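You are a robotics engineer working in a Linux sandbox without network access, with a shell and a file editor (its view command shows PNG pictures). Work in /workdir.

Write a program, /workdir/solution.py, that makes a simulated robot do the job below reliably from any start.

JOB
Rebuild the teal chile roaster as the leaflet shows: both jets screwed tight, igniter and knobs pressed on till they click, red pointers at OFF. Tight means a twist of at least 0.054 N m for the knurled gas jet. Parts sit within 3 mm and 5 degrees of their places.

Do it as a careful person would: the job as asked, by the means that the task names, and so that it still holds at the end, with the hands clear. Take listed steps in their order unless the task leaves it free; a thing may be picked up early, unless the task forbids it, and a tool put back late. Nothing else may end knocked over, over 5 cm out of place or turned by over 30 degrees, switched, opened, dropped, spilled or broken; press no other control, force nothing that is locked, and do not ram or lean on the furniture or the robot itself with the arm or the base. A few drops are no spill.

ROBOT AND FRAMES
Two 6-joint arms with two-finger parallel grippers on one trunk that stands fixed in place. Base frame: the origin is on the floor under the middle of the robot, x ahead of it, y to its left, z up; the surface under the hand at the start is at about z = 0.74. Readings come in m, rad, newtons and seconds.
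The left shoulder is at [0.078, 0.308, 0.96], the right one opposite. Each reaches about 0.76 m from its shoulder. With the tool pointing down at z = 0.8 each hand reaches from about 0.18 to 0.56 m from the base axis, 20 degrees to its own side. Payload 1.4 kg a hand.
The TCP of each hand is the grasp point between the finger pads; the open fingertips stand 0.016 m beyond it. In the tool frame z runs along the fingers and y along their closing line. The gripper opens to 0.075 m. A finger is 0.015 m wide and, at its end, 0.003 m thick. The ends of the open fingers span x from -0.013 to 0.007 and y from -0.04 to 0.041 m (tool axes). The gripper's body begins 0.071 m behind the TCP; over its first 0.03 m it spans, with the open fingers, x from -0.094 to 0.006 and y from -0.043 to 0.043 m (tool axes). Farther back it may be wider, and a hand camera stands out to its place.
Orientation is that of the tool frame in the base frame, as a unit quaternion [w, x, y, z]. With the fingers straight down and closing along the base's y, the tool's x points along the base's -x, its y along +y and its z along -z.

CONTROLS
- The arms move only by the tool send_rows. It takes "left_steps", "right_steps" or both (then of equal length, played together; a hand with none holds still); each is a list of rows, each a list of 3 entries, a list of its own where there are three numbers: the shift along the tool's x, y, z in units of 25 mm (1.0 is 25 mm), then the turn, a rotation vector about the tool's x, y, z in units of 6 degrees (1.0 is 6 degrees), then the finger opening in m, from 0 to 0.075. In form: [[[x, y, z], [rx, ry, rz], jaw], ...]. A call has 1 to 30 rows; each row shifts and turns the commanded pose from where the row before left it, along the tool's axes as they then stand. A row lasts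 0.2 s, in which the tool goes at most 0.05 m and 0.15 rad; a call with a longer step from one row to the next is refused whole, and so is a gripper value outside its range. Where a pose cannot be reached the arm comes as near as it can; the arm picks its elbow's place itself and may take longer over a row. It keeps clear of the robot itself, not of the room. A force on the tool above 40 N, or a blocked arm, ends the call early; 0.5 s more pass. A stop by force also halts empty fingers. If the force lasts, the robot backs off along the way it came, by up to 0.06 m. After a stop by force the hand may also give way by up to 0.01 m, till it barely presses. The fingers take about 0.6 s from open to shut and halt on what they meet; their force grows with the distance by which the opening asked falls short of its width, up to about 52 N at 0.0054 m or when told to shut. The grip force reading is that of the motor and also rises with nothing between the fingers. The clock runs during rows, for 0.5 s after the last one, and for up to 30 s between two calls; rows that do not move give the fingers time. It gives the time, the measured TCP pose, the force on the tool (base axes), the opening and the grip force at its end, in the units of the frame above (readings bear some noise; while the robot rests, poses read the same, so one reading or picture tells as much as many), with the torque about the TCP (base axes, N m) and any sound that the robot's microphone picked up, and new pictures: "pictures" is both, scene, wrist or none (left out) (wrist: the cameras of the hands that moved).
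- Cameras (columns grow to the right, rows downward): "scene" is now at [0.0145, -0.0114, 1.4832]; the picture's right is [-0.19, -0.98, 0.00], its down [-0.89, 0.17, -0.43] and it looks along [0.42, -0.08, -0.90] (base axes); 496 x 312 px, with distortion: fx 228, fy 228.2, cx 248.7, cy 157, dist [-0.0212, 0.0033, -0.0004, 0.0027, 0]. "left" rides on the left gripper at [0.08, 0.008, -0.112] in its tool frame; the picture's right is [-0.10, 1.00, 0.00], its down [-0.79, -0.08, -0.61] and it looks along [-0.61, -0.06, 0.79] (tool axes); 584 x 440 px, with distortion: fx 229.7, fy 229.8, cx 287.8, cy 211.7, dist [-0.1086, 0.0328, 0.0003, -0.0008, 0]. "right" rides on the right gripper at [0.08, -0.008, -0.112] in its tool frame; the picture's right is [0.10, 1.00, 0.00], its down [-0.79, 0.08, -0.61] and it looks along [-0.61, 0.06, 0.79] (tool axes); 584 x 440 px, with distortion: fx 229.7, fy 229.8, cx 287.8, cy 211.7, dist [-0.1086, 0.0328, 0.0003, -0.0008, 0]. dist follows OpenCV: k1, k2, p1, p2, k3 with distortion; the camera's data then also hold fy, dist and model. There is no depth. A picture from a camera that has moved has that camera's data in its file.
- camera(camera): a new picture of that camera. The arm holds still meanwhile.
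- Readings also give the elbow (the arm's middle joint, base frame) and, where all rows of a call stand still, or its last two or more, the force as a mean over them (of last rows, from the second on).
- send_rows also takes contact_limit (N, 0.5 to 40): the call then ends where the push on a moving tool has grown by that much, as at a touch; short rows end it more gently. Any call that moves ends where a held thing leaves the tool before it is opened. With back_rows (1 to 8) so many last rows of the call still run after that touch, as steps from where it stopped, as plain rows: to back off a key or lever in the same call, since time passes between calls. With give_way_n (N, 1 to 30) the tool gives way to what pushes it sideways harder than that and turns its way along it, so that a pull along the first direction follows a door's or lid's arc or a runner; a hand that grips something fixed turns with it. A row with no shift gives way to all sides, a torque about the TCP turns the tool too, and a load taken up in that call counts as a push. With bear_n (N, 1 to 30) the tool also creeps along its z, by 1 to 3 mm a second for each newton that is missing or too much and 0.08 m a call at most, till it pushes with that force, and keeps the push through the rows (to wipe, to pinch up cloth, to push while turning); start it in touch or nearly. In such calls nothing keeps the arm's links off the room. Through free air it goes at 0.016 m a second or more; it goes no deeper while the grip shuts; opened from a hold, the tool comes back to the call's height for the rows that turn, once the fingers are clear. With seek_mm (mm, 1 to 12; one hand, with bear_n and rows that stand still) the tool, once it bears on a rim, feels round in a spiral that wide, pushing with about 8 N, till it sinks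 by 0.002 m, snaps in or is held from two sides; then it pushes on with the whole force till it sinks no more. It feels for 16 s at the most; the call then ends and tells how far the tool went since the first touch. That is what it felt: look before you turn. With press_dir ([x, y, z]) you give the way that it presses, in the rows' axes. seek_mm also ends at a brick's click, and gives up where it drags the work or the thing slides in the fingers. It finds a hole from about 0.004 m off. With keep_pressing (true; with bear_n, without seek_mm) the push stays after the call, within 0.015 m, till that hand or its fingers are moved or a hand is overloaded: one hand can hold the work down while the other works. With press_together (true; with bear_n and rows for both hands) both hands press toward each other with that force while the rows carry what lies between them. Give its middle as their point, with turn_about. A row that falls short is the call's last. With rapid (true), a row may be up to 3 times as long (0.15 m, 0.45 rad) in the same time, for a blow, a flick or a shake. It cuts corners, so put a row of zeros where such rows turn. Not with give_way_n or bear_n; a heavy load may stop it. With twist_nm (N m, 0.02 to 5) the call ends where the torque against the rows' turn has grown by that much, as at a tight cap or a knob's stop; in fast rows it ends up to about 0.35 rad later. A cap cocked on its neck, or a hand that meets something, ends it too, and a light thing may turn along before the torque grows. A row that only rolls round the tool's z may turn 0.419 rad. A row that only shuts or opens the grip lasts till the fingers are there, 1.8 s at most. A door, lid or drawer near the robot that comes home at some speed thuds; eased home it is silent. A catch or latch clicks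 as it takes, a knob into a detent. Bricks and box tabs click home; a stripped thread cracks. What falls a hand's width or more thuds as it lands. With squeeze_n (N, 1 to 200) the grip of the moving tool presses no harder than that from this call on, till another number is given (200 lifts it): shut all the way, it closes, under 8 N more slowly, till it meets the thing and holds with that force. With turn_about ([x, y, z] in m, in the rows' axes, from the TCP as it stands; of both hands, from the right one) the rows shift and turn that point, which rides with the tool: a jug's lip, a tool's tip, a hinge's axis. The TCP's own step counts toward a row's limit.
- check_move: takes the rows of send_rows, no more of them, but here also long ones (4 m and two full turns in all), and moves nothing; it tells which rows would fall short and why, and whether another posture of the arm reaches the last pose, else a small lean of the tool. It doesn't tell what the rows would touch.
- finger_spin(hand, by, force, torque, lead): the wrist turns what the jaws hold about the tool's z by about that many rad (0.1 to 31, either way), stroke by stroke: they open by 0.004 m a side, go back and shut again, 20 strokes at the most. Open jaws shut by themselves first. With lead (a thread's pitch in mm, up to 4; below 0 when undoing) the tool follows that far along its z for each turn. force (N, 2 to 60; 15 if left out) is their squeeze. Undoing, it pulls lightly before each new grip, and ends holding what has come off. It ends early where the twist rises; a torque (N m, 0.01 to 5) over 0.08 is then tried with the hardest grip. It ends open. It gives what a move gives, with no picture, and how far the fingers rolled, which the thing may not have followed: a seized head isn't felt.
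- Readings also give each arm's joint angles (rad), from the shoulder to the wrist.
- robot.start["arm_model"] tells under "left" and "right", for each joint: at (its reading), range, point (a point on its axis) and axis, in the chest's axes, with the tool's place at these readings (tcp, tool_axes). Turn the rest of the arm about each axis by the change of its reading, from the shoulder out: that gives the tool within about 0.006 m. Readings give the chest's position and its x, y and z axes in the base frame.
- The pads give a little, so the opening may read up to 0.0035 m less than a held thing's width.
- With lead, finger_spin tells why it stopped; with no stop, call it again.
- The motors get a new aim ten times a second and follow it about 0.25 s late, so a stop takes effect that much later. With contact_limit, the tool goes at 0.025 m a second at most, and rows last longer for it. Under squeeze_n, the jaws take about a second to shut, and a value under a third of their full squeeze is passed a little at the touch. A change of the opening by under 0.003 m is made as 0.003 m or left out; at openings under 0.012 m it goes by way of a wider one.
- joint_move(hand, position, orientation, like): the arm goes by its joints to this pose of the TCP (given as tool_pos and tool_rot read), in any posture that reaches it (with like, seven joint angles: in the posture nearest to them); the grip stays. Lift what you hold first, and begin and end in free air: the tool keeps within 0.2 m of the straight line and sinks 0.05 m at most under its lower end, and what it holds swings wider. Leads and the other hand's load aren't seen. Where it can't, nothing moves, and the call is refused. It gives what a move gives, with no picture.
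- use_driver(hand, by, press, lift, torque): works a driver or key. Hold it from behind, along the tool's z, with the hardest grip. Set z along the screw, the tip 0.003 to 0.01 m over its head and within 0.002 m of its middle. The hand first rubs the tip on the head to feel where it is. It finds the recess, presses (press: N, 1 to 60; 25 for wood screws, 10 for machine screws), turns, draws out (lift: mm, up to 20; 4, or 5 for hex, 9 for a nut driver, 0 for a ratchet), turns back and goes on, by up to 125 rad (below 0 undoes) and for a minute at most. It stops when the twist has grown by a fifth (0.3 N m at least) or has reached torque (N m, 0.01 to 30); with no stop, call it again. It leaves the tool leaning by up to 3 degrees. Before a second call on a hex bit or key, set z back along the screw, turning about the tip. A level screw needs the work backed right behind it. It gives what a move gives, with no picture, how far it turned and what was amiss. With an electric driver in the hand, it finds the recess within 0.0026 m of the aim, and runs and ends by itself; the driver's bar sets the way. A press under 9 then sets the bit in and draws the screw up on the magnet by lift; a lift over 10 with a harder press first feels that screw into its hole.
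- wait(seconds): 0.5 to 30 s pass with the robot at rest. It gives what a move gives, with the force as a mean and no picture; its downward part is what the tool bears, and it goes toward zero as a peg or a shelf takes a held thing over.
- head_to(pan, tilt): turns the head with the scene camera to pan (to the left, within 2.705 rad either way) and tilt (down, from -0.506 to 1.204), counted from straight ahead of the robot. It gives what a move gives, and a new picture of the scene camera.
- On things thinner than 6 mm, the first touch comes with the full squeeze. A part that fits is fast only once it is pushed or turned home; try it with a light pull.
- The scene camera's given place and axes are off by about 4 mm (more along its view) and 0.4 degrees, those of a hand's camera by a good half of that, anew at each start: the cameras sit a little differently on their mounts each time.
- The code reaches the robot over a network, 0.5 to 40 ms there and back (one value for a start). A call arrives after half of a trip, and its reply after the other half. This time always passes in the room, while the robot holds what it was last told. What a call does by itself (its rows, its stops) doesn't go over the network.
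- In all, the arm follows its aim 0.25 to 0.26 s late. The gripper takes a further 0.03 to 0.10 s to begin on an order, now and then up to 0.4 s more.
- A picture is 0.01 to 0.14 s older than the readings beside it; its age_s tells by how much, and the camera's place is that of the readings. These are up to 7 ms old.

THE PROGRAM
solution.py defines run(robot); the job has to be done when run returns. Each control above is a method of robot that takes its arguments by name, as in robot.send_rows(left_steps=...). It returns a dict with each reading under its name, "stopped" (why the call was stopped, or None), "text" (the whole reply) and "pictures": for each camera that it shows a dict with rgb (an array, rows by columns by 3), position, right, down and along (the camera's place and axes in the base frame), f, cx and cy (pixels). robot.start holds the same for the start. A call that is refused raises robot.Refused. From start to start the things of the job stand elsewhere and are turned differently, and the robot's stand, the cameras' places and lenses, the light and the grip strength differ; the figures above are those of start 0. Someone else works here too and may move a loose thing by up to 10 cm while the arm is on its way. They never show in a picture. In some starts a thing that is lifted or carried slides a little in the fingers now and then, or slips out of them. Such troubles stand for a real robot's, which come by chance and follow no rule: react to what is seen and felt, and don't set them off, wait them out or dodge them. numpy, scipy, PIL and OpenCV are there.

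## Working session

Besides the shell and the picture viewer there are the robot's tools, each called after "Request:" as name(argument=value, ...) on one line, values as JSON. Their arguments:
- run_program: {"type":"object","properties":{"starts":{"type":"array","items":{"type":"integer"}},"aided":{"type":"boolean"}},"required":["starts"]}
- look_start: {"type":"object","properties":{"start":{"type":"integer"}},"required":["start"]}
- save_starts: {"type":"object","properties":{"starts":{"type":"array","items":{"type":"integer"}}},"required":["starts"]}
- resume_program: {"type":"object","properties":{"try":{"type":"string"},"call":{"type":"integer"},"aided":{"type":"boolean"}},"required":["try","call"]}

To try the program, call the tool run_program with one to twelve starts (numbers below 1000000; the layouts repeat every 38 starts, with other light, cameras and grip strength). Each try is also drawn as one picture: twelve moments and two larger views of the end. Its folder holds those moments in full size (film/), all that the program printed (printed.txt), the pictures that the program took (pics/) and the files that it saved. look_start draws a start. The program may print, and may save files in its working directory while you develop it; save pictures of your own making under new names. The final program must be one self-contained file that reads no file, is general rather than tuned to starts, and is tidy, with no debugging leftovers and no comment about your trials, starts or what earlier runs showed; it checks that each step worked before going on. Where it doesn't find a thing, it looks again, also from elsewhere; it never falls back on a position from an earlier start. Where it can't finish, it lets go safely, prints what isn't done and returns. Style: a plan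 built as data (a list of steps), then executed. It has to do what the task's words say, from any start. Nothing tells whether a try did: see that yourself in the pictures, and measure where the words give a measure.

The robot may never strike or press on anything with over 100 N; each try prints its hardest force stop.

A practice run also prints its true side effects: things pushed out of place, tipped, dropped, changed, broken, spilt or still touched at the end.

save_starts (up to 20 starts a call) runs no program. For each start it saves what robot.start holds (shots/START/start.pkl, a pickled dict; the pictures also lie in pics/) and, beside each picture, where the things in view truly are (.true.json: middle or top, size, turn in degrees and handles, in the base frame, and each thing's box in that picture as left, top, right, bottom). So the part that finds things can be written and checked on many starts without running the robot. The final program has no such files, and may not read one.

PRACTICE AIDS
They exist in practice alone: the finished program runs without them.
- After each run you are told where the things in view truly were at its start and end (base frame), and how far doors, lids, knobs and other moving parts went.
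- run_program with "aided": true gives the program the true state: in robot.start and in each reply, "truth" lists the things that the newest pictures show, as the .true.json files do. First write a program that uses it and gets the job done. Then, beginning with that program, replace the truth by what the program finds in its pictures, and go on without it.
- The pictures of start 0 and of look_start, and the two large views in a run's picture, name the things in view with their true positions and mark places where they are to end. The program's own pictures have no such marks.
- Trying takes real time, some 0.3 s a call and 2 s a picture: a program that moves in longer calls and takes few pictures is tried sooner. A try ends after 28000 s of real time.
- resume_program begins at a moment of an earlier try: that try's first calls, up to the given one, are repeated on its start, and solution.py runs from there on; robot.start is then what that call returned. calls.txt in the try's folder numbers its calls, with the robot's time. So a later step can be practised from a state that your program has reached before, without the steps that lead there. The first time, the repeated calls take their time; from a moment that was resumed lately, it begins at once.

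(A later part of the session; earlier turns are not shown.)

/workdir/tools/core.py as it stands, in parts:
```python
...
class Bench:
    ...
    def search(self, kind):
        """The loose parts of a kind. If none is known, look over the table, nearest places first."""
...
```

```bash
cd /workdir; cat src/90_plan.py src/95_run.py; cat tools/dr.py; cat tools/lg.py tools/ed.py tools/build.py; cat solution.py
```

```text
# ---------------------------------------------------------------- the plan

@dataclass(eq=False)
class Step:
    name: str
    kind: Kind
    seat: np.ndarray
    fasten: object = None


def slot(angle):
    return at(0, 0, 0, angle) @ at(101.65, 0, 1, 180)


PLAN = [
    Step("screw in the left gas jet", JET, at(*STUDS[0], 3), screw),
    Step("screw in the right gas jet", JET, at(*STUDS[1], 3), screw),
    Step("press in the igniter", IGNITER, at(*SOCKET, 2), press),
    Step("set the burner body over the jets", BURNER, at(0, 0, 0)),
    Step("set on the large flame ring", LARGE_RING, at(0, 0, 24)),
    Step("set on the large flame cover", LARGE_COVER, at(0, 0, 32)),
    Step("set on the small flame ring", SMALL_RING, at(0, 0, 36)),
    Step("set on the small flame cover", SMALL_COVER, at(0, 0, 44)),
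    Step("put in the back left pan support", SUPPORT, slot(45)),
    Step("put in the back right pan support", SUPPORT, slot(315)),
    Step("put in the front left pan support", SUPPORT, slot(135)),
    Step("put in the front right pan support", SUPPORT, slot(225)),
    Step("press on the left knob", KNOB, at(*STEMS[0], 3), press),
    Step("press on the right knob", KNOB, at(*STEMS[1], 3), press),
    Step("lay the screen on the supports", SCREEN, at(0, 0, 70.5, -90)),
]


# ---------------------------------------------------------- doing the plan

PATIENCE = 8    # troubles that one piece of work may meet


def get_bearings(bench):
    bench.find_landmarks()
    for arm in bench.arms:
        bench.place_lens(arm)
        bench.survey_roaster(arm)


def seat_part(bench, step):
    for _ in range(12):
        (deliver if bench.carrier else fetch)(bench, step)
        if step in bench.fitted:
            return
    raise Trouble(f"the {step.kind.name} does not get nearer to its seat")


def recover(bench, trouble):
    """After a trouble: stop pushing, see what the hands still hold, and lift them clear."""
    for arm in bench.arms:
        arm.bias = np.zeros(6)
        if arm.pose[2, 3] > 930 and not arm.load:
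            continue
        arm.relax()
        if arm.load and not arm.hold.fits(arm.width):
            bench.last_place[arm.load.kind], arm.load = np.r_[arm.pose[:2, 3], TABLE + 30], None
        arm.weight = arm.load.kind.weight if arm.load else 0.0
        if not arm.load and arm.jaw == 0:
            arm.grip(arm.width + 12)
        arm.line(raised(arm.pose, 30))
    if isinstance(trouble, Unseen):
        bench.survey_roaster(bench.carrier or bench.nearer_arm(bench.roaster[:3, 3]))


def persist(bench, work, *arguments):
    """Do a piece of work, and after a trouble go on with it from where things then stand."""
    trouble = None
    for _ in range(PATIENCE):
        try:
            if trouble:
                recover(bench, trouble)
            return work(bench, *arguments)
        except (Trouble, bench.robot.Refused) as error:
            note("TROUBLE", str(error))
            trouble = error
    raise Trouble(str(trouble))


def stand_back(bench):
    """Put back what a hand still holds, and take both hands out of the way."""
    if bench.carrier:
        put(bench, bench.carrier, inv(bench.roaster) @ bench.carrier.load.pose)
    for arm in bench.arms:
        bench.park(arm)


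def run(robot):
    bench, todo = Bench(robot), list(PLAN)
    try:
        for work in (get_bearings, bring_roaster, Bench.survey_parts):
            persist(bench, work)
        for step in PLAN:
            persist(bench, seat_part, step)
            if step.fasten:
                persist(bench, step.fasten, step)
            todo.remove(step)
    except Trouble as trouble:
        print(f"Stopped, because {trouble}. Not done:", *(step.name for step in todo), sep="\n- ")
    try:
        persist(bench, stand_back)
    except Trouble as trouble:
        print(f"The hands are not out of the way, because {trouble}.")
"""logging harness around core.run for practice runs"""
import sys; sys.path.insert(0,'/workdir/tools')
from dv import *
import dv, core, traceback
LOG=[None]; BENCH=[None]; T0=time.time()
def say(*a):
    print(f'#{REC[0].n} t{REC[0].t:.0f}',*a,file=LOG[0],flush=True)
DEADLINE=[1e9]; CAP=[None]
class Overtime(Exception): pass
class Rec2(Rec):
    def __getattr__(s,name):
        if name.startswith('_'): raise AttributeError(name)
        if name=='Refused': return s._r.Refused
        def f(**k):
            if s.t>DEADLINE[0]: DEADLINE[0]=1e9; raise Overtime()
            try: r=getattr(s._r,name)(**k)
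            except s._r.Refused as e: s.n+=1; say('REFUSED',name,str(e)[:300]); raise
            s.n+=1; s.log.append((name,{a:b for a,b in k.items() if 'steps' not in a},{a:b for a,b in r.items() if a not in('pictures','text')})); s.t=r.get('time_s',s.t)
            if r.get('truth') is not None and r.get('pictures'): s.truth=r['truth']
            extra=' | '.join(l for l in r['text'].split('\n') if l.strip() and not l.startswith(('left_','right_','chest','time_s','head pan','left joints','right joints','stops so far')))
            if extra and name not in('camera','head_to') or r.get('stopped'): say('   **',name,extra[:300])
            return r
        return f
NAMES={getattr(core,v).name:k for k,v in KINDNAMES.items()}
def middle(kind): return np.r_[((kind.surface.min(0)+kind.surface.max(0))/2)[:2],HEIGHT[kind.name]/2]
def versus(kind,pose):
    c=carry(pose,middle(kind)); ts=[t for t in REC[0].truth if t['name']==NAMES[kind.name]]
    if not ts: return ''
    t=min(ts,key=lambda t:norm(1000*np.array(t['centre'])-c)); p=1000*np.array(t['centre'])
    out='| err %s'%(c-p)
    R=[x for x in REC[0].truth if x['name']=='chile roaster']
    if R:
        R=true_roaster(R); l=carry(inv(R),p)
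        if abs(l[0]+32)<150 and abs(l[1])<130: out+=' rel %s true %s'%(carry(inv(BENCH[0].roaster),c)-l,l-(0,0,middle(kind)[2]))
    out+=' tilt %.0f'%t['tilt']
    if kind.symmetry!=ROUND: out+=' dyaw %.1f'%wrap(yaw_of(pose)-yaw_of(part_pose(t)),180)
    return out
def show(x):
    return fmt(x) if isinstance(x,np.ndarray) and x.shape==(4,4) else fmtw(x) if isinstance(x,np.ndarray) and x.shape==(6,) else '%.2f'%x if isinstance(x,float) else x
PICS={}
def keep(tag,shot,pose):
    rec=REC[0]
    if id(shot.rgb) not in PICS: PICS[id(shot.rgb)]=(shot.rgb,cv2.imencode('.jpg',shot.rgb,[cv2.IMWRITE_JPEG_QUALITY,97,cv2.IMWRITE_JPEG_SAMPLING_FACTOR,cv2.IMWRITE_JPEG_SAMPLING_FACTOR_444])[1])
    rec.notes.append(dict(tag=tag,n=rec.n,jpg=PICS[id(shot.rgb)][1],pic=dict(f=shot.focal[0],fy=shot.focal[1],cx=shot.centre[0],cy=shot.centre[1],dist=shot.dist),cam=shot.pose.copy(),
        bodies=[(shape_name(s),p) for s,p in shot.bodies],pose=pose,truth=rec.truth,roaster=BENCH[0].roaster,width=[a.width for a in BENCH[0].arms]))
    for k in list(PICS)[:-3]: del PICS[k]
def shape_name(s):
    if s is CAMERA_BODY: return 'camera'
    for m in (*KINDS,*LANDMARKS):
        if m.shape is s: return m.name
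    return next(w for w in range(-5,82) if hand_shape(w) is s)
def named(n): return CAMERA_BODY if n=='camera' else hand_shape(n) if isinstance(n,int) else next(m for m in (*KINDS,*LANDMARKS) if m.name==n).shape
def reshot(n): return Shot(dict(n['pic'],rgb=cv2.imdecode(n['jpg'],1)),n['cam'],[(named(s),p) for s,p in n['bodies']])
def _note(tag,*a):
    if len(a)>=3 and isinstance(a[2],Fit):
        shot,model,fit=a[:3]
        if fit.pose is None: return say(tag,'none')
        if tag.startswith('sight') and (fit.count<60 or (model is not ROASTER and fit.score<0.42)): return
        if tag.startswith('stock') and fit.score<0.3: return
        extra=versus(model,fit.pose) if isinstance(model,Kind) else ''
        R=[x for x in REC[0].truth if x['name']=='chile roaster']
        if model is ROASTER and R: extra='| err '+fmtw(twist(BENCH[0].roaster,true_roaster(R)))
        say(tag,*([] if tag.startswith('sight') else [fmt(fit.pose)]),'s%.2f n%d'%(fit.score,fit.count),*map(show,a[3:]),extra); keep(tag,shot,fit.pose)
    elif tag in('poised','lowered'):
        b,arm,station,x=a; say(tag,fmtw(twist(inv(b.roaster)@arm.pose@arm.held,station)),show(x),'w%.1f'%arm.width,'bend %.2f'%arm.q[2])
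    else: say(tag,*map(show,a))
core.note=_note
_Bench=core.Bench
def go(robot,body=None,state=None):
    LOG[0]=open('log.txt','w')
    class B(_Bench):
        def __new__(cls,r):
            if state:
                b=pickle.load(open(glob.glob('/workdir/runs/'+state)[0],'rb')); b.robot._r=robot; REC[0]=b.robot
            else: b=_Bench(r)
            BENCH[0]=b; return b
    REC[0]=Rec2(robot); core.Bench=B
    persist=core.persist
    def logged(bench,work,*a):
        say('=====',work.__name__,*[s.name for s in a],'real %.0f cpu %.0f'%(time.time()-T0,time.process_time())); DEADLINE[0]=REC[0].t+CAP[0] if CAP[0] else 1e9; return persist(bench,work,*a)
    core.persist=logged
    try:
        if body: body(B(REC[0]))
        else: core.run(REC[0])
    except Exception: traceback.print_exc(); traceback.print_exc(file=LOG[0])
    finally:
        say('end real %.0f cpu %.0f'%(time.time()-T0,time.process_time())); pickle.dump(REC[0].notes,open('notes.pkl','wb')); pickle.dump(REC[0].log[1:],open('log.pkl','wb'))
HEIGHT={'gas jet':16,'igniter':32,'burner body':43,'large flame ring':14,'large flame cover':12,'small flame ring':14,'small flame cover':14,'pan support':77,'gas knob':28,'roasting screen':36}
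def truly(step):
    k=step.kind; m=middle(k).copy(); m[2]=HEIGHT[k.name]/2; R=[x for x in REC[0].truth if x['name']=='chile roaster']
    ts=[t for t in REC[0].truth if t['name']==NAMES[k.name]]
    if not R or not ts: return None
    offs=[(carry(inv(true_roaster(R)),1000*np.array(t['centre']))-carry(step.seat,m),t['tilt']) for t in ts]
    return min(offs,key=lambda o:norm(o[0]))
_confirm=core.confirm
OVERRULE=[False]
def confirm2(bench,arm,step,part):
    try: _confirm(bench,arm,step,part); ok=True
    except Trouble as e: ok=False; err=e
    t=truly(step)
    if t is not None:
        good=norm(t[0][:2])<4 and abs(t[0][2])<2.5 and t[1]<5
        say('verdict',ok,good,t[0],t[1])
        if good and not ok and OVERRULE[0]:
            if part in bench.loose: bench.loose.remove(part)
            bench.fitted.append(step); return
    if not ok: raise err
core.confirm=confirm2
def steps(ks):
    def body(b):
        for work in (get_bearings,bring_roaster,Bench.survey_parts): core.persist(b,work)
        for k in ks:
            try:
                core.persist(b,seat_part,PLAN[k])
                if PLAN[k].fasten: core.persist(b,PLAN[k].fasten,PLAN[k])
            except (Trouble,Overtime) as e:
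                say('TROUBLE GIVEN UP',repr(e))
                if isinstance(e,Overtime): core.recover(b,e)
                try: core.persist(b,stand_back)
                except (Trouble,Overtime) as e: say('TROUBLE STUCK',repr(e)); return
                if 2<k<8 or k<2:
                    pass
        core.persist(b,stand_back)
    return body
import sys,glob,re
# lg.py run [start] [level] [from] [to]
run=int(sys.argv[1]); start=sys.argv[2] if len(sys.argv)>2 else '*'; level=int(sys.argv[3]) if len(sys.argv)>3 else 0
lo=int(sys.argv[4]) if len(sys.argv)>4 else 0; hi=int(sys.argv[5]) if len(sys.argv)>5 else 10**9
for f in sorted(glob.glob(f'/workdir/runs/{run:03d}_start{start}/log.txt')):
    print('#####',f.split('/')[-2]); L=open(f).read().split('\n'); row=''
    for i,l in enumerate(L):
        m=re.match(r'#(\d+) t(\d+) +(.*)',l)
        if not m:
            if l: print(l[:200])
            continue
        n,t,x=int(m[1]),m[2],m[3]
        if not lo<=n<=hi: continue
        if level>=1:
            if level==1 and (re.match(r'sight (stand|board)|stock|push|reached|station .* True',x) or (x.startswith('sight') and float(re.search(r's(\d\.\d+)',x)[1])>=0.5) or (x.startswith('screw') and 'screw' in L[i+1] and 'screw' in L[min(i+2,len(L)-1)] and 'screw' in L[min(i+3,len(L)-1)])): continue
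            if level==1: x=re.sub(r'^((?:load|inspect|again) [a-z ]+?) \([^)]*\)',r'\1',x)
            print(f'#{n}',re.sub(r'  +',' ',x)[:190]); continue
        w=x.split()
        if x.startswith('====='):
            if w[1] in('screw','press'): row+=' '+w[1].upper(); continue
            if row: print(row)
            row=f'#{n} t{t} '+(' '.join(w[-7:-4]) if w[1]=='seat_part' else w[1])+':'
        elif x.startswith('TROUBLE'): row+=f' !!#{n}[{x[8:70]}]'
        elif x.startswith('route'): row+=' %s%.0f'%(w[2][0].upper(),float(w[1]))
        elif x.startswith('station') and w[2]=='False': row+=' via'
        elif x.startswith('lowered'): row+=' d'+re.search(r'\) (\S+)',x)[1][:-1]
        elif x.startswith(('load','inspect')): row+=' '+x[0]+re.search(r' s\d?(\.\d+)',x)[1]
        elif x.startswith('verdict'): row+=(' T' if w[1]==w[2] else ' WRONG-'+w[1])+re.sub(r'\[ +','[',re.sub(r'  +',' ',x[x.index('['):]))
        elif x.startswith('confirm'): row+=' '+re.sub(r'\[ +','[',re.sub(r'  +',' ',x[8:]))
        elif x.startswith('screw') and not 'screw' in L[i+1].split()[2:3]: row+=' %.0f/%s'%(float(w[1]),w[2])
        elif x.startswith('push') and w[-1]=='1': row+=' '+w[1]+'N'
        elif x.startswith('**') and 'heard: snap' not in x or x.startswith('REFUSED'): row+=f' #{n}<{x[3:70]}>'
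        elif x.startswith('end'): row+=f' END t{t} '+x[4:]
    if row: print(row)
import glob
def sub(a,b,count=1):
    hits=[(f,open(f).read()) for f in sorted(glob.glob('/workdir/src/*.py'))]
    hits=[(f,s) for f,s in hits if a in s]
    n=sum(s.count(a) for f,s in hits)
    assert n==count,(n,a)
    for f,s in hits: open(f,'w').write(s.replace(a,b))
import glob,sys
src=''.join(open(f).read() for f in sorted(glob.glob('/workdir/src/*.py')))
open('/workdir/tools/core.py','w').write(src)
if 'final' in sys.argv: open('/workdir/solution.py','w').write(src.rstrip()+'\n')
print(src.count('\n'),'lines')
import sys; sys.path.insert(0,'/workdir/tools')
from dr import *
def run(robot):
    core.PATIENCE=4; OVERRULE[0]=True; CAP[0]=320
    go(robot, steps(range(15)))
```

```bash
cd /workdir; cat /tmp/sk.py; cat tools/t_watch.py; cat tools/fake.py; cat tools/t_plan.py; python tools/lg.py 44 '*' 0
```

```text
import sys; sys.path.insert(0,'/workdir/tools')
from dr import *
import re
def pose(r,side):
    w,x,y,z=r[side+'_tool_rot']; T=frame(1000*np.array(r[side+'_tool_pos'])); T[:3,:3]=Rotation.from_quat([x,y,z,w]).as_matrix(); return T
def skel(r,side):
    T=pose(r,side); q=inverse(side,T); F=frame(SHOULDER[side]); P=[]
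    for link,axis,angle in zip(LINKS,AXES,q): F=F@frame((link,0,0),axis*angle); P.append(F[:3,3])
    a=np.linspace(0,1,12)[:,None]; seg=lambda p,q:p+(q-p)*a
    return dict(up=seg(P[1],P[2]),fore=seg(P[2],P[3]),link=seg(P[3],P[4]),hand=seg(P[4],carry(T,(-44,0,-70))),fing=seg(carry(T,(-44,0,-70)),T[:3,3]),cam=carry(T,[(80,0,-112)]))
for f in sorted(glob.glob('/workdir/runs/04[34]*/log.txt')):
    T=open(f).read(); L=pickle.load(open(f.replace('log.txt','log.pkl'),'rb'))
    bad={int(m[1]):m[2] for m in re.finditer(r'#(\d+) t\d+ +\*\* .*(meet the other|near the other)',T)}
    good=[int(m[1])-1 for m in re.finditer(r'#(\d+) t\d+ load (pan support|roasting screen)',T)]
    for n in sorted([*bad,*good]):
        if n not in bad and any(0<n-b<4 for b in bad): continue
        r=L[n-1][2]
        if 'left_tool_pos' not in r: continue
        A,B=skel(r,'left'),skel(r,'right'); d=sorted((norm(A[a][:,None]-B[b]).min(),a,b) for a in A for b in B)
        if d[0][0]<175: print(f.split('/')[-2],n,bad.get(n,'ok').ljust(14),' '.join('%s-%s %.0f'%(a,b,x) for x,a,b in d[:4]))
from fake import *
for s in map(int,sys.argv[1:]):
    b=fake_bench(s); out=''
    for step in PLAN[:8]: b.loose.remove(next(p for p in b.loose if p.kind is step.kind)); b.fitted.append(step)
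    for step in PLAN[8:12]:
        r=min((Route(b,p,step) for p in b.loose if p.kind is step.kind),key=lambda r:r.cost)
        for n in range(4):
            a=r.arm; a.hold=r.grip; a.held=inv(r.grasp); a.load=r.part; b.loose.remove(r.part)
            d=Route(b,r.part,step); H=raised(d.station,28)@r.grasp; a.q=a.angles(H)
            T=frame(SHOULDER[a.side])
            for link,axis,angle in list(zip(LINKS,AXES,a.q))[:3]: T=T@frame((link,0,0),axis*angle)
            a.reply=dict(a.reply); a.reply[a.side+'_elbow']=T[:3,3]/1000; a.width=7
            w=b.other(a); side=np.sign(SHOULDER[w.side][1]); p=(H@a.held)[:3,3]; face=d.station[:3,1]; face=face*np.sign(face@(0.3,-side,0)); dirn=face+(0.2,0,-0.9)
            try:
                V=b.viewpoint(w,p,240,dirn); eye=(V@w.mount)[:3,3]; ray=(p-eye)/norm(p-eye)
                nrm=(d.station)[:3,1]
                pts=carry(H@a.held,SUPPORT.surface); pts=pts[SUPPORT.surface[:,2]<30]; rr=pts-eye
                dep,_=cast([(hand_shape(7),H),(CAMERA_BODY,H),*b.fixtures()],eye,rr/norm(rr)[:,None])
                out+=' %s d%.0f el%.0f face%.0f v%.1f|'%(a.side[0],norm(p-eye),np.degrees(np.arcsin(-ray[2])),np.degrees(np.arccos(abs(ray[:2]@nrm[:2])/norm(ray[:2]))),(dep>norm(rr)-1).mean())
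            except Unseen: out+=' %s NONE|'%a.side[0]
            a.load=None; b.loose.append(r.part); r.part.pose=d.station
            if d.final: break
            r=Route(b,r.part,step)
        b.loose.remove(r.part); b.fitted.append(step)
    print(s,'y%.0f'%b.roaster[1,3],out,flush=True)
import sys; sys.path.insert(0,'/workdir/tools')
from dv import *
core.note=lambda *a:None
START=pickle.load(open('/workdir/shots/0/start.pkl','rb'))
def fake_bench(s,drag=True,L=None,flip=0):
    b=Bench(Fake(START)); L=L or layout(s); c=b.calibration; rng=np.random.default_rng(s)
    R=true_roaster(L)
    if drag: R[0,3]=352 if abs(yaw_of(R))<90 else 327
    c.put(ROASTER,R,1,1)
    sup=sorted([part_pose(t) for t in L if t['name']=='pan support'],key=lambda T:T[1,3])
    S=sup[0]@at(0,109,-6); S=at(*S[:2,3],740,wrap(yaw_of(S),180)); c.put(STAND,S,1,1); c.put(BOARD,at(S[0,3]+112,S[1,3]+590,740),1,1)
    for t in L:
        if t['name'] in KINDNAMES:
            T=part_pose(t); k=kind_of(t)
            if k is IGNITER and t['tilt']>45: T=at(*(1000*np.array(t['centre'][:2])),740,t['yaw']+180*flip)@at(3,0,0)@k.rests[1]
            if k is KNOB: T=T@at(0,0,0,rng.choice([0,180]))
            if k is not SUPPORT: b.loose.append(Part(k,T))
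    b.loose+=[Part(SUPPORT,h) for h in b.homes(SUPPORT)]
    for k in(JET,IGNITER):
        for h in b.homes(k):
            if b.missing(k) and all(norm((p.pose-h)[:3,3])>10 for p in b.loose): b.loose.append(Part(k,h))
    return b
def lean(T): return np.degrees(np.arccos(-T[2,2]))*(1 if T[2,0]<=0 else -1)
def plan(b,step):
    txt=''
    for n in range(5):
        r=min((Route(b,p,step) for p in b.loose if p.kind is step.kind),key=lambda r:r.cost)
        if r.cost>HOPELESS: txt+=' FAIL%.0f'%r.cost; break
        a=r.arm; W=r.part.pose@r.grasp; a.hold=r.grip; a.held=inv(r.grasp); a.load=r.part; b.loose.remove(r.part)
        d=Route(b,r.part,step); a.load=None; b.loose.append(r.part); V=d.station@r.grasp
        txt+=('%.0f'%r.cost if n==0 else '+')+a.side[0].upper()+'%s%.0f/%.1f>%.0f'%('abc'[step.kind.grips.index(r.grip)],lean(W),a.angles(W)[2],lean(V))
        r.part.pose=d.station
        if d.final: break
    b.loose.remove(r.part); b.fitted.append(step); return txt
if __name__=='__main__':
    for s in map(int,sys.argv[1:]):
        b=fake_bench(s); t0=time.time()
        print(s,' '.join(plan(b,step) for step in PLAN),'t%.0f'%(time.time()-t0),flush=True)
from fake import *
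for s in range(int(sys.argv[1]),38,2):
    b=fake_bench(s)
    for step in PLAN[:8]: b.loose.remove(next(p for p in b.loose if p.kind is step.kind)); b.fitted.append(step)
    print(s,' '.join(plan(b,step) for step in PLAN[8:]),flush=True)
##### 044_start15
#0 t0 get_bearings:
#13 t28 bring_roaster: #25<send_rows stopped in row 4 (right hand): the arm was blocked; the c> #48<send_rows stopped in row 4 (right hand): the arm was blocked; the c> #49<send_rows stopped in row 13 (right hand): the arm was blocked; the > #57<send_rows stopped in row 3 (right hand): the arm was blocked; the c>
#83 t141 survey_parts:
#96 t169 left gas jet: R0 l.86 d0.8 i.98 i.76 [-0. -0.2 0.1] 3.04 -0.11 T[0. 0.4 0. ] 0 SCREW 1089/0.15
#232 t415 right gas jet: R0 l.60 d-0.0 i.96 i.76 [-0.3 -0.2 0.1] 1.90 0.09 T[-0. 0.4 0. ] 0 SCREW 1145/0.17
#373 t654 in the igniter: R0 l.59 d8.1 l.55 d8.2 l.47 d1.0 i.77 i.64 [0.5 -0.7 -0.1] 1.39 0.32 T[0.8 -0.2 0. ] 0 PRESS 12N
#440 t776 over the jets: L15 l.71 d-1.9 i.59 i.89 [-1. 0.8 -0.3] 0.90 0.08 T[-1.4 0.2 0.5] 0
#472 t838 large flame ring: L18 l.91 #491<USED send_rows row 1 steps farther than a row can; nothing moved> !!#491[row 1 steps farther than a row can; nothing moved] l.98 d-1.1 i.93 i.78 [-1.6 -1. 0.3] 0.79 0.31 T[-1.1 -1.8 0. ] 0
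#512 t914 large flame cover: L0 l.77 d-0.0 i.75 i.80 [-0.7 -2.3 -0.7] 0.49 0.03 T[-1. -2.8 0. ] 0
#541 t971 small flame ring: L2 l.77 d0.0 i.91 i.88 [-0.6 0.1 0.2] 1.11 0.19 T[-1.3 -0.8 0. ] 0
#573 t1035 small flame cover: L0 l.81 d0.9 i.63 i.66 [-0.6 -0.4 -1.5] 1.35 -0.12 T[-1.2 -0.8 0. ] 0
#603 t1094 left pan support: R30 via #616<send_rows left hand out of reach, approached as far as the arm can:> l.93 d-0.6 L0 #647<send_rows stopped in row 25 (left hand): the arm was blocked (arm n> !!#647[the right arm stopped: stopped in row 25 (left hand): the arm ] #654<send_rows right hand out of reach, approached as far as the arm can> l.97 d16.1 d16.0 d0.4 i.82 i.97 [0.3 0.6 -1.9] 0.11 0.38 T[-0.8 -2.2 -0.5] 0
#693 t1284 right pan support: R5 #708<send_rows left hand out of reach, approached as far as the arm can:> l.86 d0.1 i.48 i.73 [0.1 -1.5 -1.8] 0.76 0.35 T[-1.9 -0.2 -0.5] 0
#730 t1363 left pan support: R6 l.78 d16.3 d0.5 i.50 i.90 [0.8 -0.6 2.6] 3.02 1.98 T[1.3 -2.1 -0.5] 0
#770 t1444 right pan support: R0 l.93 d-2.2 i.61 i.84 [0.2 -2.1 -1. ] 1.85 -1.22 T[0.1 0.9 -0.5] 0
#805 t1511 the left knob: L4 l.67 d2.0 i.91 i.83 [0.1 0.2 0.8] 1.08 -0.52 T[2.1 -0.5 0. ] 0 PRESS 20N
#852 t1596 the right knob: L11 via l.58 d0.6 L11 l.71 d2.9 i.94 i.82 [-0.3 0.3 1.7] 1.35 -0.24 T[2.4 1.2 0. ] 0 PRESS !!#909[something is in the fingers' way] !!#918[something is in the fingers' way] !!#927[something is in the fingers' way] !!#936[something is in the fingers' way] !!#936[GIVEN UP Trouble("something is in the fingers' way")]
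#936 t1748 stand_back:
#937 t1752 on the supports: R15 l.64 l.62 d-0.2 i.49 i.58 [0.9 -2. -0.2] 0.28 -0.95 T[0.2 -0.5 -0.5] 0
#973 t1825 stand_back: END t1828 real 1698 cpu 55
##### 044_start16
#0 t0 get_bearings:
#13 t28 bring_roaster:
#93 t145 survey_parts:
#107 t178 left gas jet: R0 l.80 d2.2 i.00 i.76 [0.1 0.3 0.1] 0.43 -0.17 T[0.4 -0.8 0. ] 0 SCREW 1145/0.10
#246 t418 right gas jet: R0 !!#250[the gas jet is not where it was] R0 l.80 d1.4 i.91 i.82 [0.1 -0.3 -0. ] 0.29 -0.05 T[0.8 0.1 0. ] 0 SCREW 1089/0.17
#384 t651 in the igniter: R0 l.74 d0.6 i.79 i.68 [0.4 -0.3 -0.5] 0.76 -0.12 T[1.6 -0. 0. ] 0 PRESS 16N
#429 t732 over the jets: L24 l.50 d-0.7 i.66 i.70 [0.7 0.2 -0.3] 0.33 -8.43 WRONG-False[0.7 0.1 0.5] 0
#460 t792 large flame ring: L14 l.92 d-0.0 i.89 i.83 [1.4 -0.6 -0.4] 0.64 -0.13 T[1.5 -1. 0. ] 0
#488 t846 large flame cover: L0 l.72 d-0.1 i.77 i.78 [0.1 -0.6 -1. ] 0.48 0.08 T[0.5 -0.9 0. ] 0
#513 t894 small flame ring: L3 !!#516[the small flame ring is not where it was] L3 !!#524[the small flame ring is not where it was] L15 l.72 d-0.5 i.78 i.79 [1. 1.1 0. ] 0.77 -0.21 T[0.8 1.1 0. ] 0
#556 t970 small flame cover: L0 l.85 d0.5 i.63 i.63 [1.7 -0.2 -2.5] 1.30 -0.10 T[1.7 -0.1 0. ] 0
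#584 t1022 left pan support: R30 via l.79 d13.1 d-2.7 L0 l.92 d16.4 d0.6 i.54 i.69 [1.6 -1. -1.3] 1.29 0.44 T[-0.8 -1.1 -0.5] 0
#668 t1200 right pan support: R0 #684<send_rows left hand out of reach, approached as far as the arm can:> l.92 d0.5 i.81 i.89 [1. -0.4 -1.7] 0.58 -0.06 T[0.2 0.5 -0.5] 0
#709 t1286 left pan support: R5 l.87 d-3.5 i.56 i.78 [-0.1 -1.1 0.2] 0.89 0.05 T[0.9 -1.2 -0.5] 0
#746 t1358 right pan support: R0 #760<send_rows left hand out of reach, approached as far as the arm can:> l.75 d1.3 i.80 i.89 [0.9 0.5 -0.2] 0.25 -0.07 T[2. 0.4 -0.5] 0
#783 t1428 the left knob: L8 l.74 d7.1 i.78 i.80 [-0.5 0. 2. ] 2.18 -2.91 T[3. -1.2 0. ] 0 PRESS !!#816[something is in the fingers' way] !!#825[something is in the fingers' way] !!#835[something is in the fingers' way] !!#844[something is in the fingers' way] !!#844[GIVEN UP Trouble("something is in the fingers' way")]
#844 t1536 stand_back:
#845 t1540 the right knob: L4 l.58 d15.1 l.57 d15.3 l.54 d2.7 i.79 i.69 [-1.3 1.4 2.1] 2.02 -0.13 T[2.8 0.2 0. ] 0 PRESS 20N
#912 t1658 on the supports: R14 l.62 l.63 d-0.9 i.61 i.59 [-4.5 -1.3 0.8] 0.54 0.75 WRONG-False[-2.6 -0.4 -0.5] 0
#981 t1788 stand_back: END t1792 real 1680 cpu 61
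##### 044_start18
#0 t0 get_bearings:
#14 t32 bring_roaster: #50<send_rows stopped in row 4 (right hand): the arm was blocked; the c> #52<send_rows stopped in row 5 (right hand): the arm was blocked; the c>
#83 t144 survey_parts:
#96 t168 left gas jet: R0 l.95 d0.6 i.92 i.91 [0.2 -0. -0.7] 2.40 -0.01 T[-0.2 0.3 0. ] 0 SCREW 1121/0.14
#232 t401 right gas jet: R0 !!#235[the gas jet is not where it was] R112 R0 l.90 d0.3 i.98 i.93 [0.1 -0.3 -0.3] 1.40 0.24 T[-0.1 0.8 0. ] 0 SCREW 1105/0.24
#387 t668 in the igniter: R363 R53 via l.81 d-0.3 R24 l.33 !!#431[the roaster is not where it was] l.36 d8.0 l.44 d5.6 l.46 d5.4 l.44 d5.6 l.42 d-1.6 i.85 i.58 [0.3 -0.5 -0.3] 1.41 -0.50 T[1.2 0.4 0. ] 0 PRESS 16N
#513 t921 over the jets: L25 l.44 d-0.8 i.64 i.65 [0.6 -1.2 -0.4] 0.60 -3.39 T[-0.6 -0.5 0.5] 0
#541 t975 large flame ring: L71 l.77 d-1.1 i.89 i.79 [0.1 -0.4 -0. ] 0.97 0.14 T[-0.6 -0.5 0. ] 0
#568 t1030 large flame cover: L0 l.73 d0.3 i.82 i.74 [1.2 0.5 -1. ] 0.63 -0.16 T[0.4 0.5 0. ] 0
#597 t1085 small flame ring: L11 l.86 d0.4 i.85 i.75 [0.2 0.4 0.9] 1.13 0.48 T[-0.6 -0.5 0. ] 0
#625 t1137 small flame cover: L8 l.92 d1.9 i.82 i.71 [0.8 0.1 -1.3] 2.00 -0.15 T[0.4 0.5 0. ] 0
#675 t1227 left pan support: R95 via l.76 d0.4 L78 l.93 d0.5 i.91 i.82 [-0.1 0.9 -1. ] 0.94 0.98 T[-0.8 -0.6 -0.5] 0
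#733 t1356 right pan support: R5 l.90 d0.7 i.99 i.86 [0.2 -0.2 -1.3] 0.36 -0.15 T[-1.8 0.6 -0.5] 0
#772 t1444 left pan support: R6 l.75 d1.2 i.72 i.95 [0.4 -0.6 0.4] 0.51 0.23 T[1.5 -0.6 -0.5] 0
#808 t1517 right pan support: R3 l.96 d17.1 d16.9 d1.3 i.89 i.84 [0.5 0.3 -1.3] 0.49 0.46 T[0.4 1.6 -0.5] 0
#858 t1619 the left knob: L4 l.69 d3.0 i.84 i.79 [0.2 -0.1 1. ] 0.40 1.60 T[2. 0. 0.] 0 PRESS 20N
#908 t1705 the right knob: L21 l.73 d5.6 i.80 i.62 [-0.8 1.2 3.2] 1.13 -0.87 WRONG-False[1.7 1.7 0. ] 0 PRESS !!#945[something is in the fingers' way] !!#955[something is in the fingers' way] !!#965[something is in the fingers' way] !!#976[something is in the fingers' way] !!#976[GIVEN UP Trouble("something is in the fingers' way")]
#976 t1831 stand_back:
#977 t1834 on the supports: R49 l.56 l.65 d3.3 i.63 i.47 [-1.4 -3.1 0.9] 1.07 1.04 WRONG-False[-1. -2.1 -0.5] 0
#1013 t1913 stand_back: END t1919 real 1780 cpu 76
##### 044_start19
#0 t0 get_bearings:
#13 t28 bring_roaster:
#82 t132 survey_parts:
#96 t158 left gas jet: R2 l.81 d-0.1 i.98 i.93 [0.1 -0.1 -0.4] 2.51 0.17 T[0.6 -0.2 0. ] 0 SCREW 1105/0.10
#228 t392 right gas jet: R5 l.85 d7.1 l.74 d6.8 l.81 d2.0 i.00 i.91 [0.3 -0.3 0.1] 1.56 0.20 T[0.4 0. 0. ] 0 SCREW 1121/0.15
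#380 t654 in the igniter: R0 l.45 d9.4 l.43 d9.8 l.53 d9.0 l.67 d9.3 l.36 d9.2 l.43 d9.5 l.44 d9.0 l.46 d8.8 l.46 d8.9 l.48 d8.6 l.50 d9.1 l.61 d8.8 l.55 d8.7 !!#508[the igniter does not go into its seat] l.73 d1.2 i.67 i.55 [-1.1 -0.1 -0.7] 3.00 0.33 T[0.9 0.3 0. ] 0 PRESS 16N
#546 t972 over the jets: L44 #558<send_rows stopped in row 11 (left hand): the held thing left the to> !!#558[the left arm stopped: stopped in row 11 (left hand): the held ] L11 l.73 d-0.0 i.85 i.83 [0.6 -0.2 -0.7] 0.05 1.46 T[0.5 -0.1 0.5] 0
#591 t1056 large flame ring: L47 l.81 d2.1 i.87 i.89 [1.8 -1.3 0.2] 0.74 -0.45 T[1.4 -1.2 0. ] 0
#619 t1110 large flame cover: L0 l.82 d-0.6 i.74 i.93 [0.6 -1.4 -0.4] 0.38 0.22 T[0.4 -1.1 0. ] 0
#645 t1161 small flame ring: L11 l.94 d1.0 i.87 i.85 [1.9 -0.7 -0.1] 0.78 -0.09 T[1.5 -0.2 0. ] 0
#673 t1212 small flame cover: L10 #683<send_rows stopped in row 4 (left hand): the held thing left the too> !!#683[the left arm stopped: stopped in row 4 (left hand): the held t] L9 !!#692[the small flame cover is not where it was] L0 l.79 d7.4 l.95 d7.6 l.91 d7.2 l.87 d7.4 l.95 d7.2 l.92 d6.9 l.89 d1.7 i.72 i.78 [1.4 -0.8 -2. ] 3.09 -0.11 T[1.6 -0.2 0. ] 0
#781 t1413 left pan support: R33 via #795<send_rows left hand out of reach, approached as far as the arm can:> l.70 d1.3 L0 l.89 d17.0 d0.8 i.93 i.95 [0.7 0.1 -2. ] 0.68 0.51 T[-0.3 -1.8 -0.5] 0
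#854 t1568 right pan support: R8 #868<send_rows left hand out of reach, approached as far as the arm can:> l.83 d0.3 i.96 i.98 [0.9 -0.1 -1.6] 0.32 0.34 T[-1.2 0.7 -0.5] 0
#893 t1650 left pan support: R10 l.96 d0.7 i.78 i.92 [1.2 0.2 0.1] 0.97 0.47 T[2.2 -0.9 -0.5] 0
#931 t1724 right pan support: R4 #943<send_rows left hand out of reach, approached as far as the arm can:> l.78 d15.6 d15.4 d0.1 i.81 i.87 [0.2 -0.7 -0.7] 0.64 -0.45 T[1.3 1.6 -0.5] 0
#979 t1817 the left knob: L8 l.84 d6.8 i.79 i.90 [-0.1 -0.2 1.3] 0.87 -0.58 T[2.8 -0.4 0. ] 0 PRESS !!#1014[something is in the fingers' way] !!#1023[something is in the fingers' way] !!#1032[something is in the fingers' way] !!#1041[something is in the fingers' way] !!#1041[GIVEN UP Trouble("something is in the fingers' way")]
#1041 t1928 stand_back:
#1042 t1932 the right knob: L12 l.77 d11.0 l.75 d16.2 l.73 d12.4 l.74 d14.7 l.73 d14.1 l.71 d16.9 l.73 d17.3 l.75 d15.2 l.71 d16.9 l.72 d15.4 l.72 d15.7 l.71 d16.3 l.72 d15.9 !!#1173[the gas knob does not go into its seat] l.72 d16.1 l.71 d17.2 l.71 d16.2 l.71 d16.9 !!#1208[GIVEN UP Overtime()]
#1210 t2255 stand_back: l.52 d2.4
#1226 t2290 on the supports: R121 l.29 l.13 #1243<send_rows stopped in row 12 (right hand): the held thing left the t> !!#1243[the right arm stopped: stopped in row 12 (right hand): the hel] R1 #1274<send_rows stopped in row 1 (right hand): the held thing left the to> !!#1274[the right arm stopped: stopped in row 1 (right hand): the held] R8 l.45 l.72 d1.4 i.62 i.59 [-2.2 -1.8 1. ] 0.87 -0.62 WRONG-False[-1.7 -1.6 -0.5] 0
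#1326 t2487 stand_back: END t2491 real 2649 cpu 71
##### 044_start21
#0 t0 get_bearings:
#13 t27 bring_roaster:
#89 t134 survey_parts:
#102 t163 left gas jet: R0 l.82 d-0.1 i.93 i.86 [0.2 0.1 -0.7] 2.19 -0.03 T[-0.2 -0.2 0. ] 0 SCREW 1081/0.23
#227 t381 right gas jet: R108 R0 l.70 d0.4 i.95 i.96 [0.2 -0.4 -0.4] 2.79 0.02 T[0.4 0.8 0. ] 0 SCREW 1089/0.16
#367 t617 in the igniter: R0 l.68 d0.4 i.99 i.45 [0.4 0. -0.2] 0.34 0.07 T[1.6 0. 0. ] 0 PRESS 16N
#414 t704 over the jets: L17 l.56 d-1.2 i.80 i.81 [0.9 0.5 -0.3] 0.28 0.79 T[0.5 0.9 0.5] 0
#445 t764 large flame ring: L14 l.95 d-1.0 i.93 i.84 [0.7 -0.6 -0.7] 0.16 0.02 T[0.7 -0.1 0. ] 0
#474 t817 large flame cover: L0 l.69 d-0.3 i.76 i.87 [-0.7 -0.5 0.4] 0.79 0.15 T[-1.3 -0.5 0. ] 0
#501 t870 small flame ring: L7 l.71 d-1.3 i.86 i.91 [0.9 0.7 0.4] 1.07 0.04 T[0.5 0.9 0. ] 0
#531 t930 small flame cover: R1 !!#535[the small flame cover is not where it was] L3 l.71 d5.1 l.64 d0.2 i.81 i.87 [-0.6 0.1 -1.1] 2.23 -0.11 T[-0.4 0.7 0. ] 0
#575 t1021 left pan support: R38 via #589<send_rows left hand out of reach, approached as far as the arm can:> l.91 d0.5 L8 #620<send_rows right hand out of reach, approached as far as the arm can> l.96 d0.9 i.91 i.82 [0.4 0.4 -2.4] 0.33 1.99 T[-1.9 0.2 -0.5] 0
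#641 t1158 right pan support: R4 #655<send_rows left hand out of reach, approached as far as the arm can:> l.94 d15.9 d15.9 d0.6 i.94 i.94 [0.3 -1.2 -1.5] 0.42 -0.12 T[-0.8 1.1 -0.5] 0
#690 t1261 left pan support: R5 #701<send_rows left hand out of reach, approached as far as the arm can:> l.92 d0.3 i.83 i.95 [0.8 -0.6 0.6] 0.54 -0.71 T[0.2 -1.7 -0.5] 0
#723 t1323 right pan support: R0 l.96 d0.7 i.89 i.89 [0.8 -0. -1.1] 0.45 -0.35 T[0.9 1.2 -0.5] 0
#757 t1390 the left knob: L5 l.70 d1.6 i.67 i.90 [-0. -0.7 0.7] 0.35 -0.23 T[1.1 -2.5 0. ] 0 PRESS 20N
#805 t1472 the right knob: L35 via l.68 d3.7 L8 l.84 d7.5 i.85 i.84 [0.1 -0. 1.1] 0.47 0.23 T[3.2 0.2 0. ] 0 PRESS !!#861[something is in the fingers' way] !!#870[something is in the fingers' way] !!#879[something is in the fingers' way] !!#889[something is in the fingers' way] !!#889[GIVEN UP Trouble("something is in the fingers' way")]
#889 t1631 stand_back:
#890 t1635 on the supports: R14 l.61 l.66 d0.9 i.65 i.58 [-2.6 -2.4 0.8] 0.66 0.74 WRONG-False[-2.8 -1. -0.5] 0
#926 t1707 stand_back: END t1710 real 1584 cpu 62
##### 044_start8
#0 t0 get_bearings:
#12 t24 bring_roaster:
#86 t135 survey_parts:
#100 t162 left gas jet: R5 l.99 d-1.0 i.00 i.73 [0.2 0.3 -0.4] 1.58 -0.27 T[0.2 0.2 0. ] 0 SCREW 1121/0.12
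#236 t405 right gas jet: R8 l.69 d0.5 i.93 i.76 [0.1 -0.3 -0. ] 1.57 0.21 T[-0.2 0.5 0. ] 0 SCREW 1122/0.23
#375 t638 in the igniter: R0 !!#379[the igniter is not where it was] R0 !!#387[the igniter is not where it was] R0 !!#395[the igniter is not where it was] R0 !!#403[the igniter is not where it was] !!#403[GIVEN UP Trouble('the igniter is not where it was')]
#403 t681 stand_back:
#404 t687 over the jets: L48 l.39 d-0.7 i.90 i.86 [1.1 -1. -0.8] 0.09 0.24 T[0.4 -0.7 0.5] 0
#433 t746 large flame ring: L24 #444<send_rows stopped in row 3 (left hand): the held thing left the too> !!#444[the left arm stopped: stopped in row 3 (left hand): the held t] L35 l.53 d6.8 l.44 d6.8 l.62 d1.8 i.90 i.86 [-1.5 -2. -0.3] 0.89 -0.26 T[-1.7 -1.4 0. ] 0
#499 t874 large flame cover: L0 l.72 d0.6 i.72 i.89 [-0.4 -1.1 -0.6] 0.32 -0.09 T[-0.6 -0.6 0. ] 0
#525 t924 small flame ring: L9 l.99 d0.5 i.88 i.93 [-0.2 0. 0.2] 0.48 0.11 T[-0.5 0.4 0. ] 0
#551 t972 small flame cover: L9 l.92 d0.2 i.79 i.78 [-0.2 -0.3 -2. ] 1.34 -0.24 T[-0.5 -0.6 0. ] 0
#578 t1022 left pan support: R32 via #591<send_rows left hand out of reach, approached as far as the arm can:> l.80 d-0.5 L0 #623<send_rows stopped in row 26 (left hand): the arm was blocked (arm n> !!#623[the right arm stopped: stopped in row 26 (left hand): the arm ] #630<send_rows right hand out of reach, approached as far as the arm can> l.89 d1.1 i.83 i.97 [0.6 0.7 -1.3] 0.67 0.45 T[-0.3 -0.5 -0.5] 0
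#653 t1183 right pan support: R25 l.87 d15.7 d16.0 d0.2 i.57 i.96 [0.2 -0.7 -1.2] 0.48 -0.04 T[-1.3 1.3 -0.5] 0
#701 t1288 left pan support: R17 l.91 d0.1 i.74 i.85 [1.1 1.3 -1. ] 2.45 3.56 T[1.3 -0.5 -0.5] 0
#736 t1357 right pan support: R4 l.91 d-0.0 i.74 i.91 [0.6 0.3 0. ] 0.27 0.37 T[0.5 2.2 -0.5] 0
#772 t1428 the left knob: L5 l.89 d2.0 i.81 i.86 [-0.3 -0.2 1.2] 1.16 -0.13 T[2.1 -0.4 0. ] 0 PRESS 20N
#818 t1505 the right knob: L3 l.74 d6.0 i.78 i.91 [-0.5 -0.2 2.3] 1.16 1.29 T[1.7 1.8 0. ] 0 PRESS 20N
#865 t1585 on the supports: R163 l.11 l.19 #887<send_rows stopped in row 4 (right hand): the held thing left the to> !!#887[the right arm stopped: stopped in row 4 (right hand): the held] !!#949[no roasting screen is to be found] !!#1011[no roasting screen is to be found] !!#1022[GIVEN UP Overtime()]
#1022 t1909 stand_back:
#1022 t1909 stand_back: END t1909 real 1762 cpu 77
```

```bash
cd /workdir; grep -h "sight roaster" runs/044_start18/log.txt | sed -n 1,3p; python - <<'E'
import glob,re,numpy as np
good=[];bad=[]
for f in sorted(glob.glob('/workdir/runs/0[34][0-9]_*/log.txt')):
    for l in open(f):
        m=re.search(r'sight roaster s(\d\.\d+) n(\d+) (.*?) (\S+) \| err (.*)',l)
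        if not m: continue
        e=[float(x) for x in re.findall(r'-?\d+\.?\d*',m[5])]
        s=float(m[1]); sur=float(m[4])
        if np.hypot(e[0],e[1])>15: bad.append((s,sur,int(m[2]),f.split('/')[-2],l.split()[0],e[:2]))
        elif s<0.45: good.append((s,sur,int(m[2]),f.split('/')[-2],l.split()[0],m[3]))
print(len(good),len(bad))
for b in sorted(bad,reverse=True)[:40]: print('BAD',b)
for b in sorted(good,reverse=True)[:60]: print('good',b)
E
```

```text
#8 t17 sight roaster s0.80 n405 (-3.2 -16.2 -19.4 | 5.4 1.9 -7.3) 11.63 | err (7.0 14.0 0.0 | 0.0 0.0 1.2)
#14 t32 sight roaster s0.88 n382 (-7.9 -9.2 -13.2 | -1.8 2.7 0.2) 1.75 | err (5.3 3.9 0.0 | 0.0 0.0 0.5)
#17 t37 sight roaster s0.75 n349 (2.2 -0.8 2.0 | -0.1 -0.1 -0.3) 2.27 | err (3.4 4.2 0.0 | 0.0 0.0 0.6)
105 2
BAD (0.8, 11.63, 405, '044_start18', '#8', [7.0, 14.0])
BAD (0.73, 3.1, 333, '035_start1', '#173', [-15.9, -2.5])
good (0.44, 9.81, 149, '044_start18', '#994', '(-0.7 2.4 -1.8 | 0.4 0.6 0.5)')
good (0.44, 9.23, 191, '039_start9', '#449', '(-0.8 -2.2 -4.8 | -0.9 0.8 -0.1)')
good (0.44, 4.91, 198, '039_start23', '#286', '(1.3 -0.5 -1.9 | -0.3 0.6 -0.1)')
good (0.44, 2.61, 346, '034_start4', '#17', '(2.2 2.5 1.0 | 0.3 -0.7 0.1)')
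good (0.44, 1.8, 269, '039_start0', '#1032', '(0.9 0.1 -1.2 | -0.3 0.2 0.0)')
good (0.43, 5.85, 259, '038_start23', '#1174', '(0.9 -1.5 -1.1 | 0.2 0.2 -0.2)')
good (0.43, 5.56, 338, '034_start4', '#84', '(5.1 1.7 -0.3 | 0.3 -0.8 -0.1)')
good (0.43, 5.09, 77, '044_start19', '#1266', '(1.7 1.5 -1.3 | -0.5 -0.2 -0.1)')
good (0.43, 2.75, 196, '039_start23', '#337', '(0.3 -0.4 -0.9 | -0.3 0.5 0.1)')
good (0.43, 1.81, 229, '044_start15', '#236', '(-1.3 0.4 -0.2 | -0.3 0.2 0.0)')
good (0.43, 1.44, 153, '038_start23', '#343', '(-1.2 -0.6 -1.0 | -0.3 0.3 0.2)')
good (0.43, 1.3, 152, '038_start23', '#403', '(-1.1 -0.3 -0.7 | -0.3 0.2 0.2)')
good (0.43, 1.29, 207, '038_start2', '#958', '(0.4 -0.6 -2.8 | -0.3 0.1 -0.1)')
good (0.43, 1.11, 332, '039_start3', '#517', '(-0.9 -1.3 -0.2 | -0.1 0.2 0.1)')
good (0.42, 14.54, 398, '039_start13', '#14', '(-0.0 20.6 9.7 | 2.7 -6.6 0.7)')
good (0.42, 3.51, 196, '035_start9', '#197', '(-0.0 1.0 -1.7 | -0.4 0.4 -0.2)')
good (0.42, 3.4, 295, '039_start0', '#486', '(-0.5 0.2 -1.6 | -0.5 0.5 0.1)')
good (0.42, 3.03, 276, '038_start5', '#118', '(-2.8 0.0 -1.6 | -0.5 0.1 -0.0)')
good (0.42, 1.36, 112, '038_start23', '#878', '(-0.5 -0.0 -0.7 | -0.3 0.3 -0.0)')
good (0.41, 18.24, 397, '038_start13', '#14', '(0.1 19.9 9.2 | 3.0 -7.0 0.9)')
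good (0.41, 2.05, 286, '039_start3', '#520', '(1.1 -1.0 1.0 | 0.2 -0.3 0.0)')
good (0.41, 1.7, 101, '038_start23', '#824', '(-0.6 0.0 -1.0 | -0.4 0.2 0.1)')
good (0.41, 1.41, 109, '039_start23', '#340', '(-0.1 0.8 0.5 | 0.2 0.2 -0.1)')
good (0.41, 1.34, 207, '038_start2', '#700', '(0.5 -0.7 -2.4 | -0.2 0.1 -0.1)')
good (0.41, 1.25, 208, '038_start2', '#752', '(0.8 -0.4 -2.2 | -0.3 0.1 -0.1)')
good (0.41, 1.09, 169, '038_start23', '#1178', '(-0.7 -0.3 -0.8 | -0.3 0.2 0.1)')
good (0.4, 16.11, 156, '044_start16', '#962', '(-5.3 0.6 2.6 | -0.2 1.0 -0.4)')
good (0.4, 11.98, 394, '043_start25', '#13', '(-5.3 14.7 7.5 | 2.9 -4.7 -1.0)')
good (0.4, 1.96, 172, '039_start23', '#89', '(-0.1 1.3 0.9 | -0.1 0.1 0.2)')
good (0.4, 1.43, 346, '034_start2', '#16', '(2.0 -0.8 1.6 | 0.2 -0.3 -0.2)')
good (0.39, 3.55, 345, '044_start18', '#469', '(1.6 -0.4 0.3 | 0.2 0.1 0.2)')
good (0.38, 19.6, 176, '038_start5', '#140', '(-2.0 2.5 2.5 | -1.7 -1.1 -0.8)')
good (0.38, 5.58, 253, '035_start1', '#462', '(-0.2 -0.0 -3.2 | -0.2 0.1 -0.1)')
good (0.38, 1.35, 180, '038_start23', '#94', '(-0.9 0.4 0.1 | -0.2 0.1 0.1)')
good (0.38, 1.27, 115, '039_start23', '#289', '(0.1 1.0 1.5 | 0.4 0.1 -0.1)')
good (0.37, 8.85, 258, '035_start1', '#467', '(-0.3 0.1 -3.8 | -0.2 0.2 -0.1)')
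good (0.37, 6.84, 346, '044_start18', '#480', '(2.3 -1.1 0.4 | 0.2 0.1 0.1)')
good (0.37, 6.53, 351, '034_start2', '#61', '(4.1 -1.0 -0.5 | 0.4 -0.9 1.0)')
good (0.37, 0.78, 117, '038_start23', '#932', '(-0.5 0.0 -0.5 | -0.2 0.2 0.1)')
good (0.36, 13.92, 342, '034_start2', '#89', '(5.1 -0.3 0.4 | 0.5 -1.4 1.3)')
good (0.36, 6.41, 252, '035_start1', '#477', '(-1.0 0.2 -2.8 | -0.1 0.0 0.0)')
good (0.36, 5.57, 251, '035_start1', '#472', '(-0.7 0.6 -2.7 | -0.1 0.0 -0.0)')
good (0.36, 4.18, 351, '044_start18', '#431', '(1.6 -0.0 0.3 | 0.2 0.0 0.3)')
good (0.36, 1.72, 152, '039_start23', '#453', '(-0.2 0.3 -0.0 | 0.1 -0.4 0.2)')
good (0.35, 5.23, 386, '043_start25', '#7', '(-6.5 -12.5 0.3 | -5.4 0.7 0.8)')
good (0.34, 4.09, 300, '044_start15', '#86', '(-1.1 -1.3 -3.4 | -0.6 0.3 -0.2)')
good (0.34, 3.01, 341, '044_start18', '#449', '(1.8 -0.6 0.4 | 0.2 -0.1 -0.1)')
good (0.34, 0.98, 60, '039_start9', '#483', '(1.8 -0.6 -0.1 | -0.1 -0.3 0.1)')
good (0.34, 0.27, 145, '038_start31', '#870', '(-0.6 -0.3 -0.3 | -0.1 0.1 0.1)')
good (0.33, 10.41, 214, '044_start18', '#403', '(1.2 -1.0 -2.0 | -0.1 0.9 -0.1)')
good (0.33, 8.7, 335, '037_start1', '#495', '(2.7 -1.1 1.2 | 0.6 -0.5 -0.3)')
good (0.33, 6.87, 353, '044_start18', '#439', '(2.2 -1.5 0.3 | 0.1 0.1 0.1)')
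good (0.33, 5.09, 344, '044_start18', '#459', '(2.0 -1.1 0.2 | 0.1 0.1 0.2)')
good (0.32, 11.1, 338, '037_start1', '#505', '(3.2 -1.9 0.6 | 0.5 -0.4 -0.4)')
good (0.32, 7.41, 346, '034_start2', '#122', '(-0.0 -1.0 0.4 | -0.6 -1.3 -0.2)')
good (0.32, 1.07, 113, '039_start23', '#391', '(-0.4 1.1 0.6 | 0.1 0.2 -0.0)')
good (0.32, 0.48, 291, '035_start1', '#193', '(0.4 -0.4 -1.3 | -0.3 0.2 0.1)')
good (0.32, 0.43, 118, '038_start23', '#1134', '(-0.8 -0.3 0.3 | -0.1 0.1 0.0)')
good (0.31, 1.85, 114, '039_start3', '#524', '(-1.9 0.8 -1.5 | 0.3 0.2 -0.0)')
good (0.31, 0.45, 124, '038_start23', '#892', '(-0.2 -0.3 -0.1 | -0.2 0.2 -0.0)')
```

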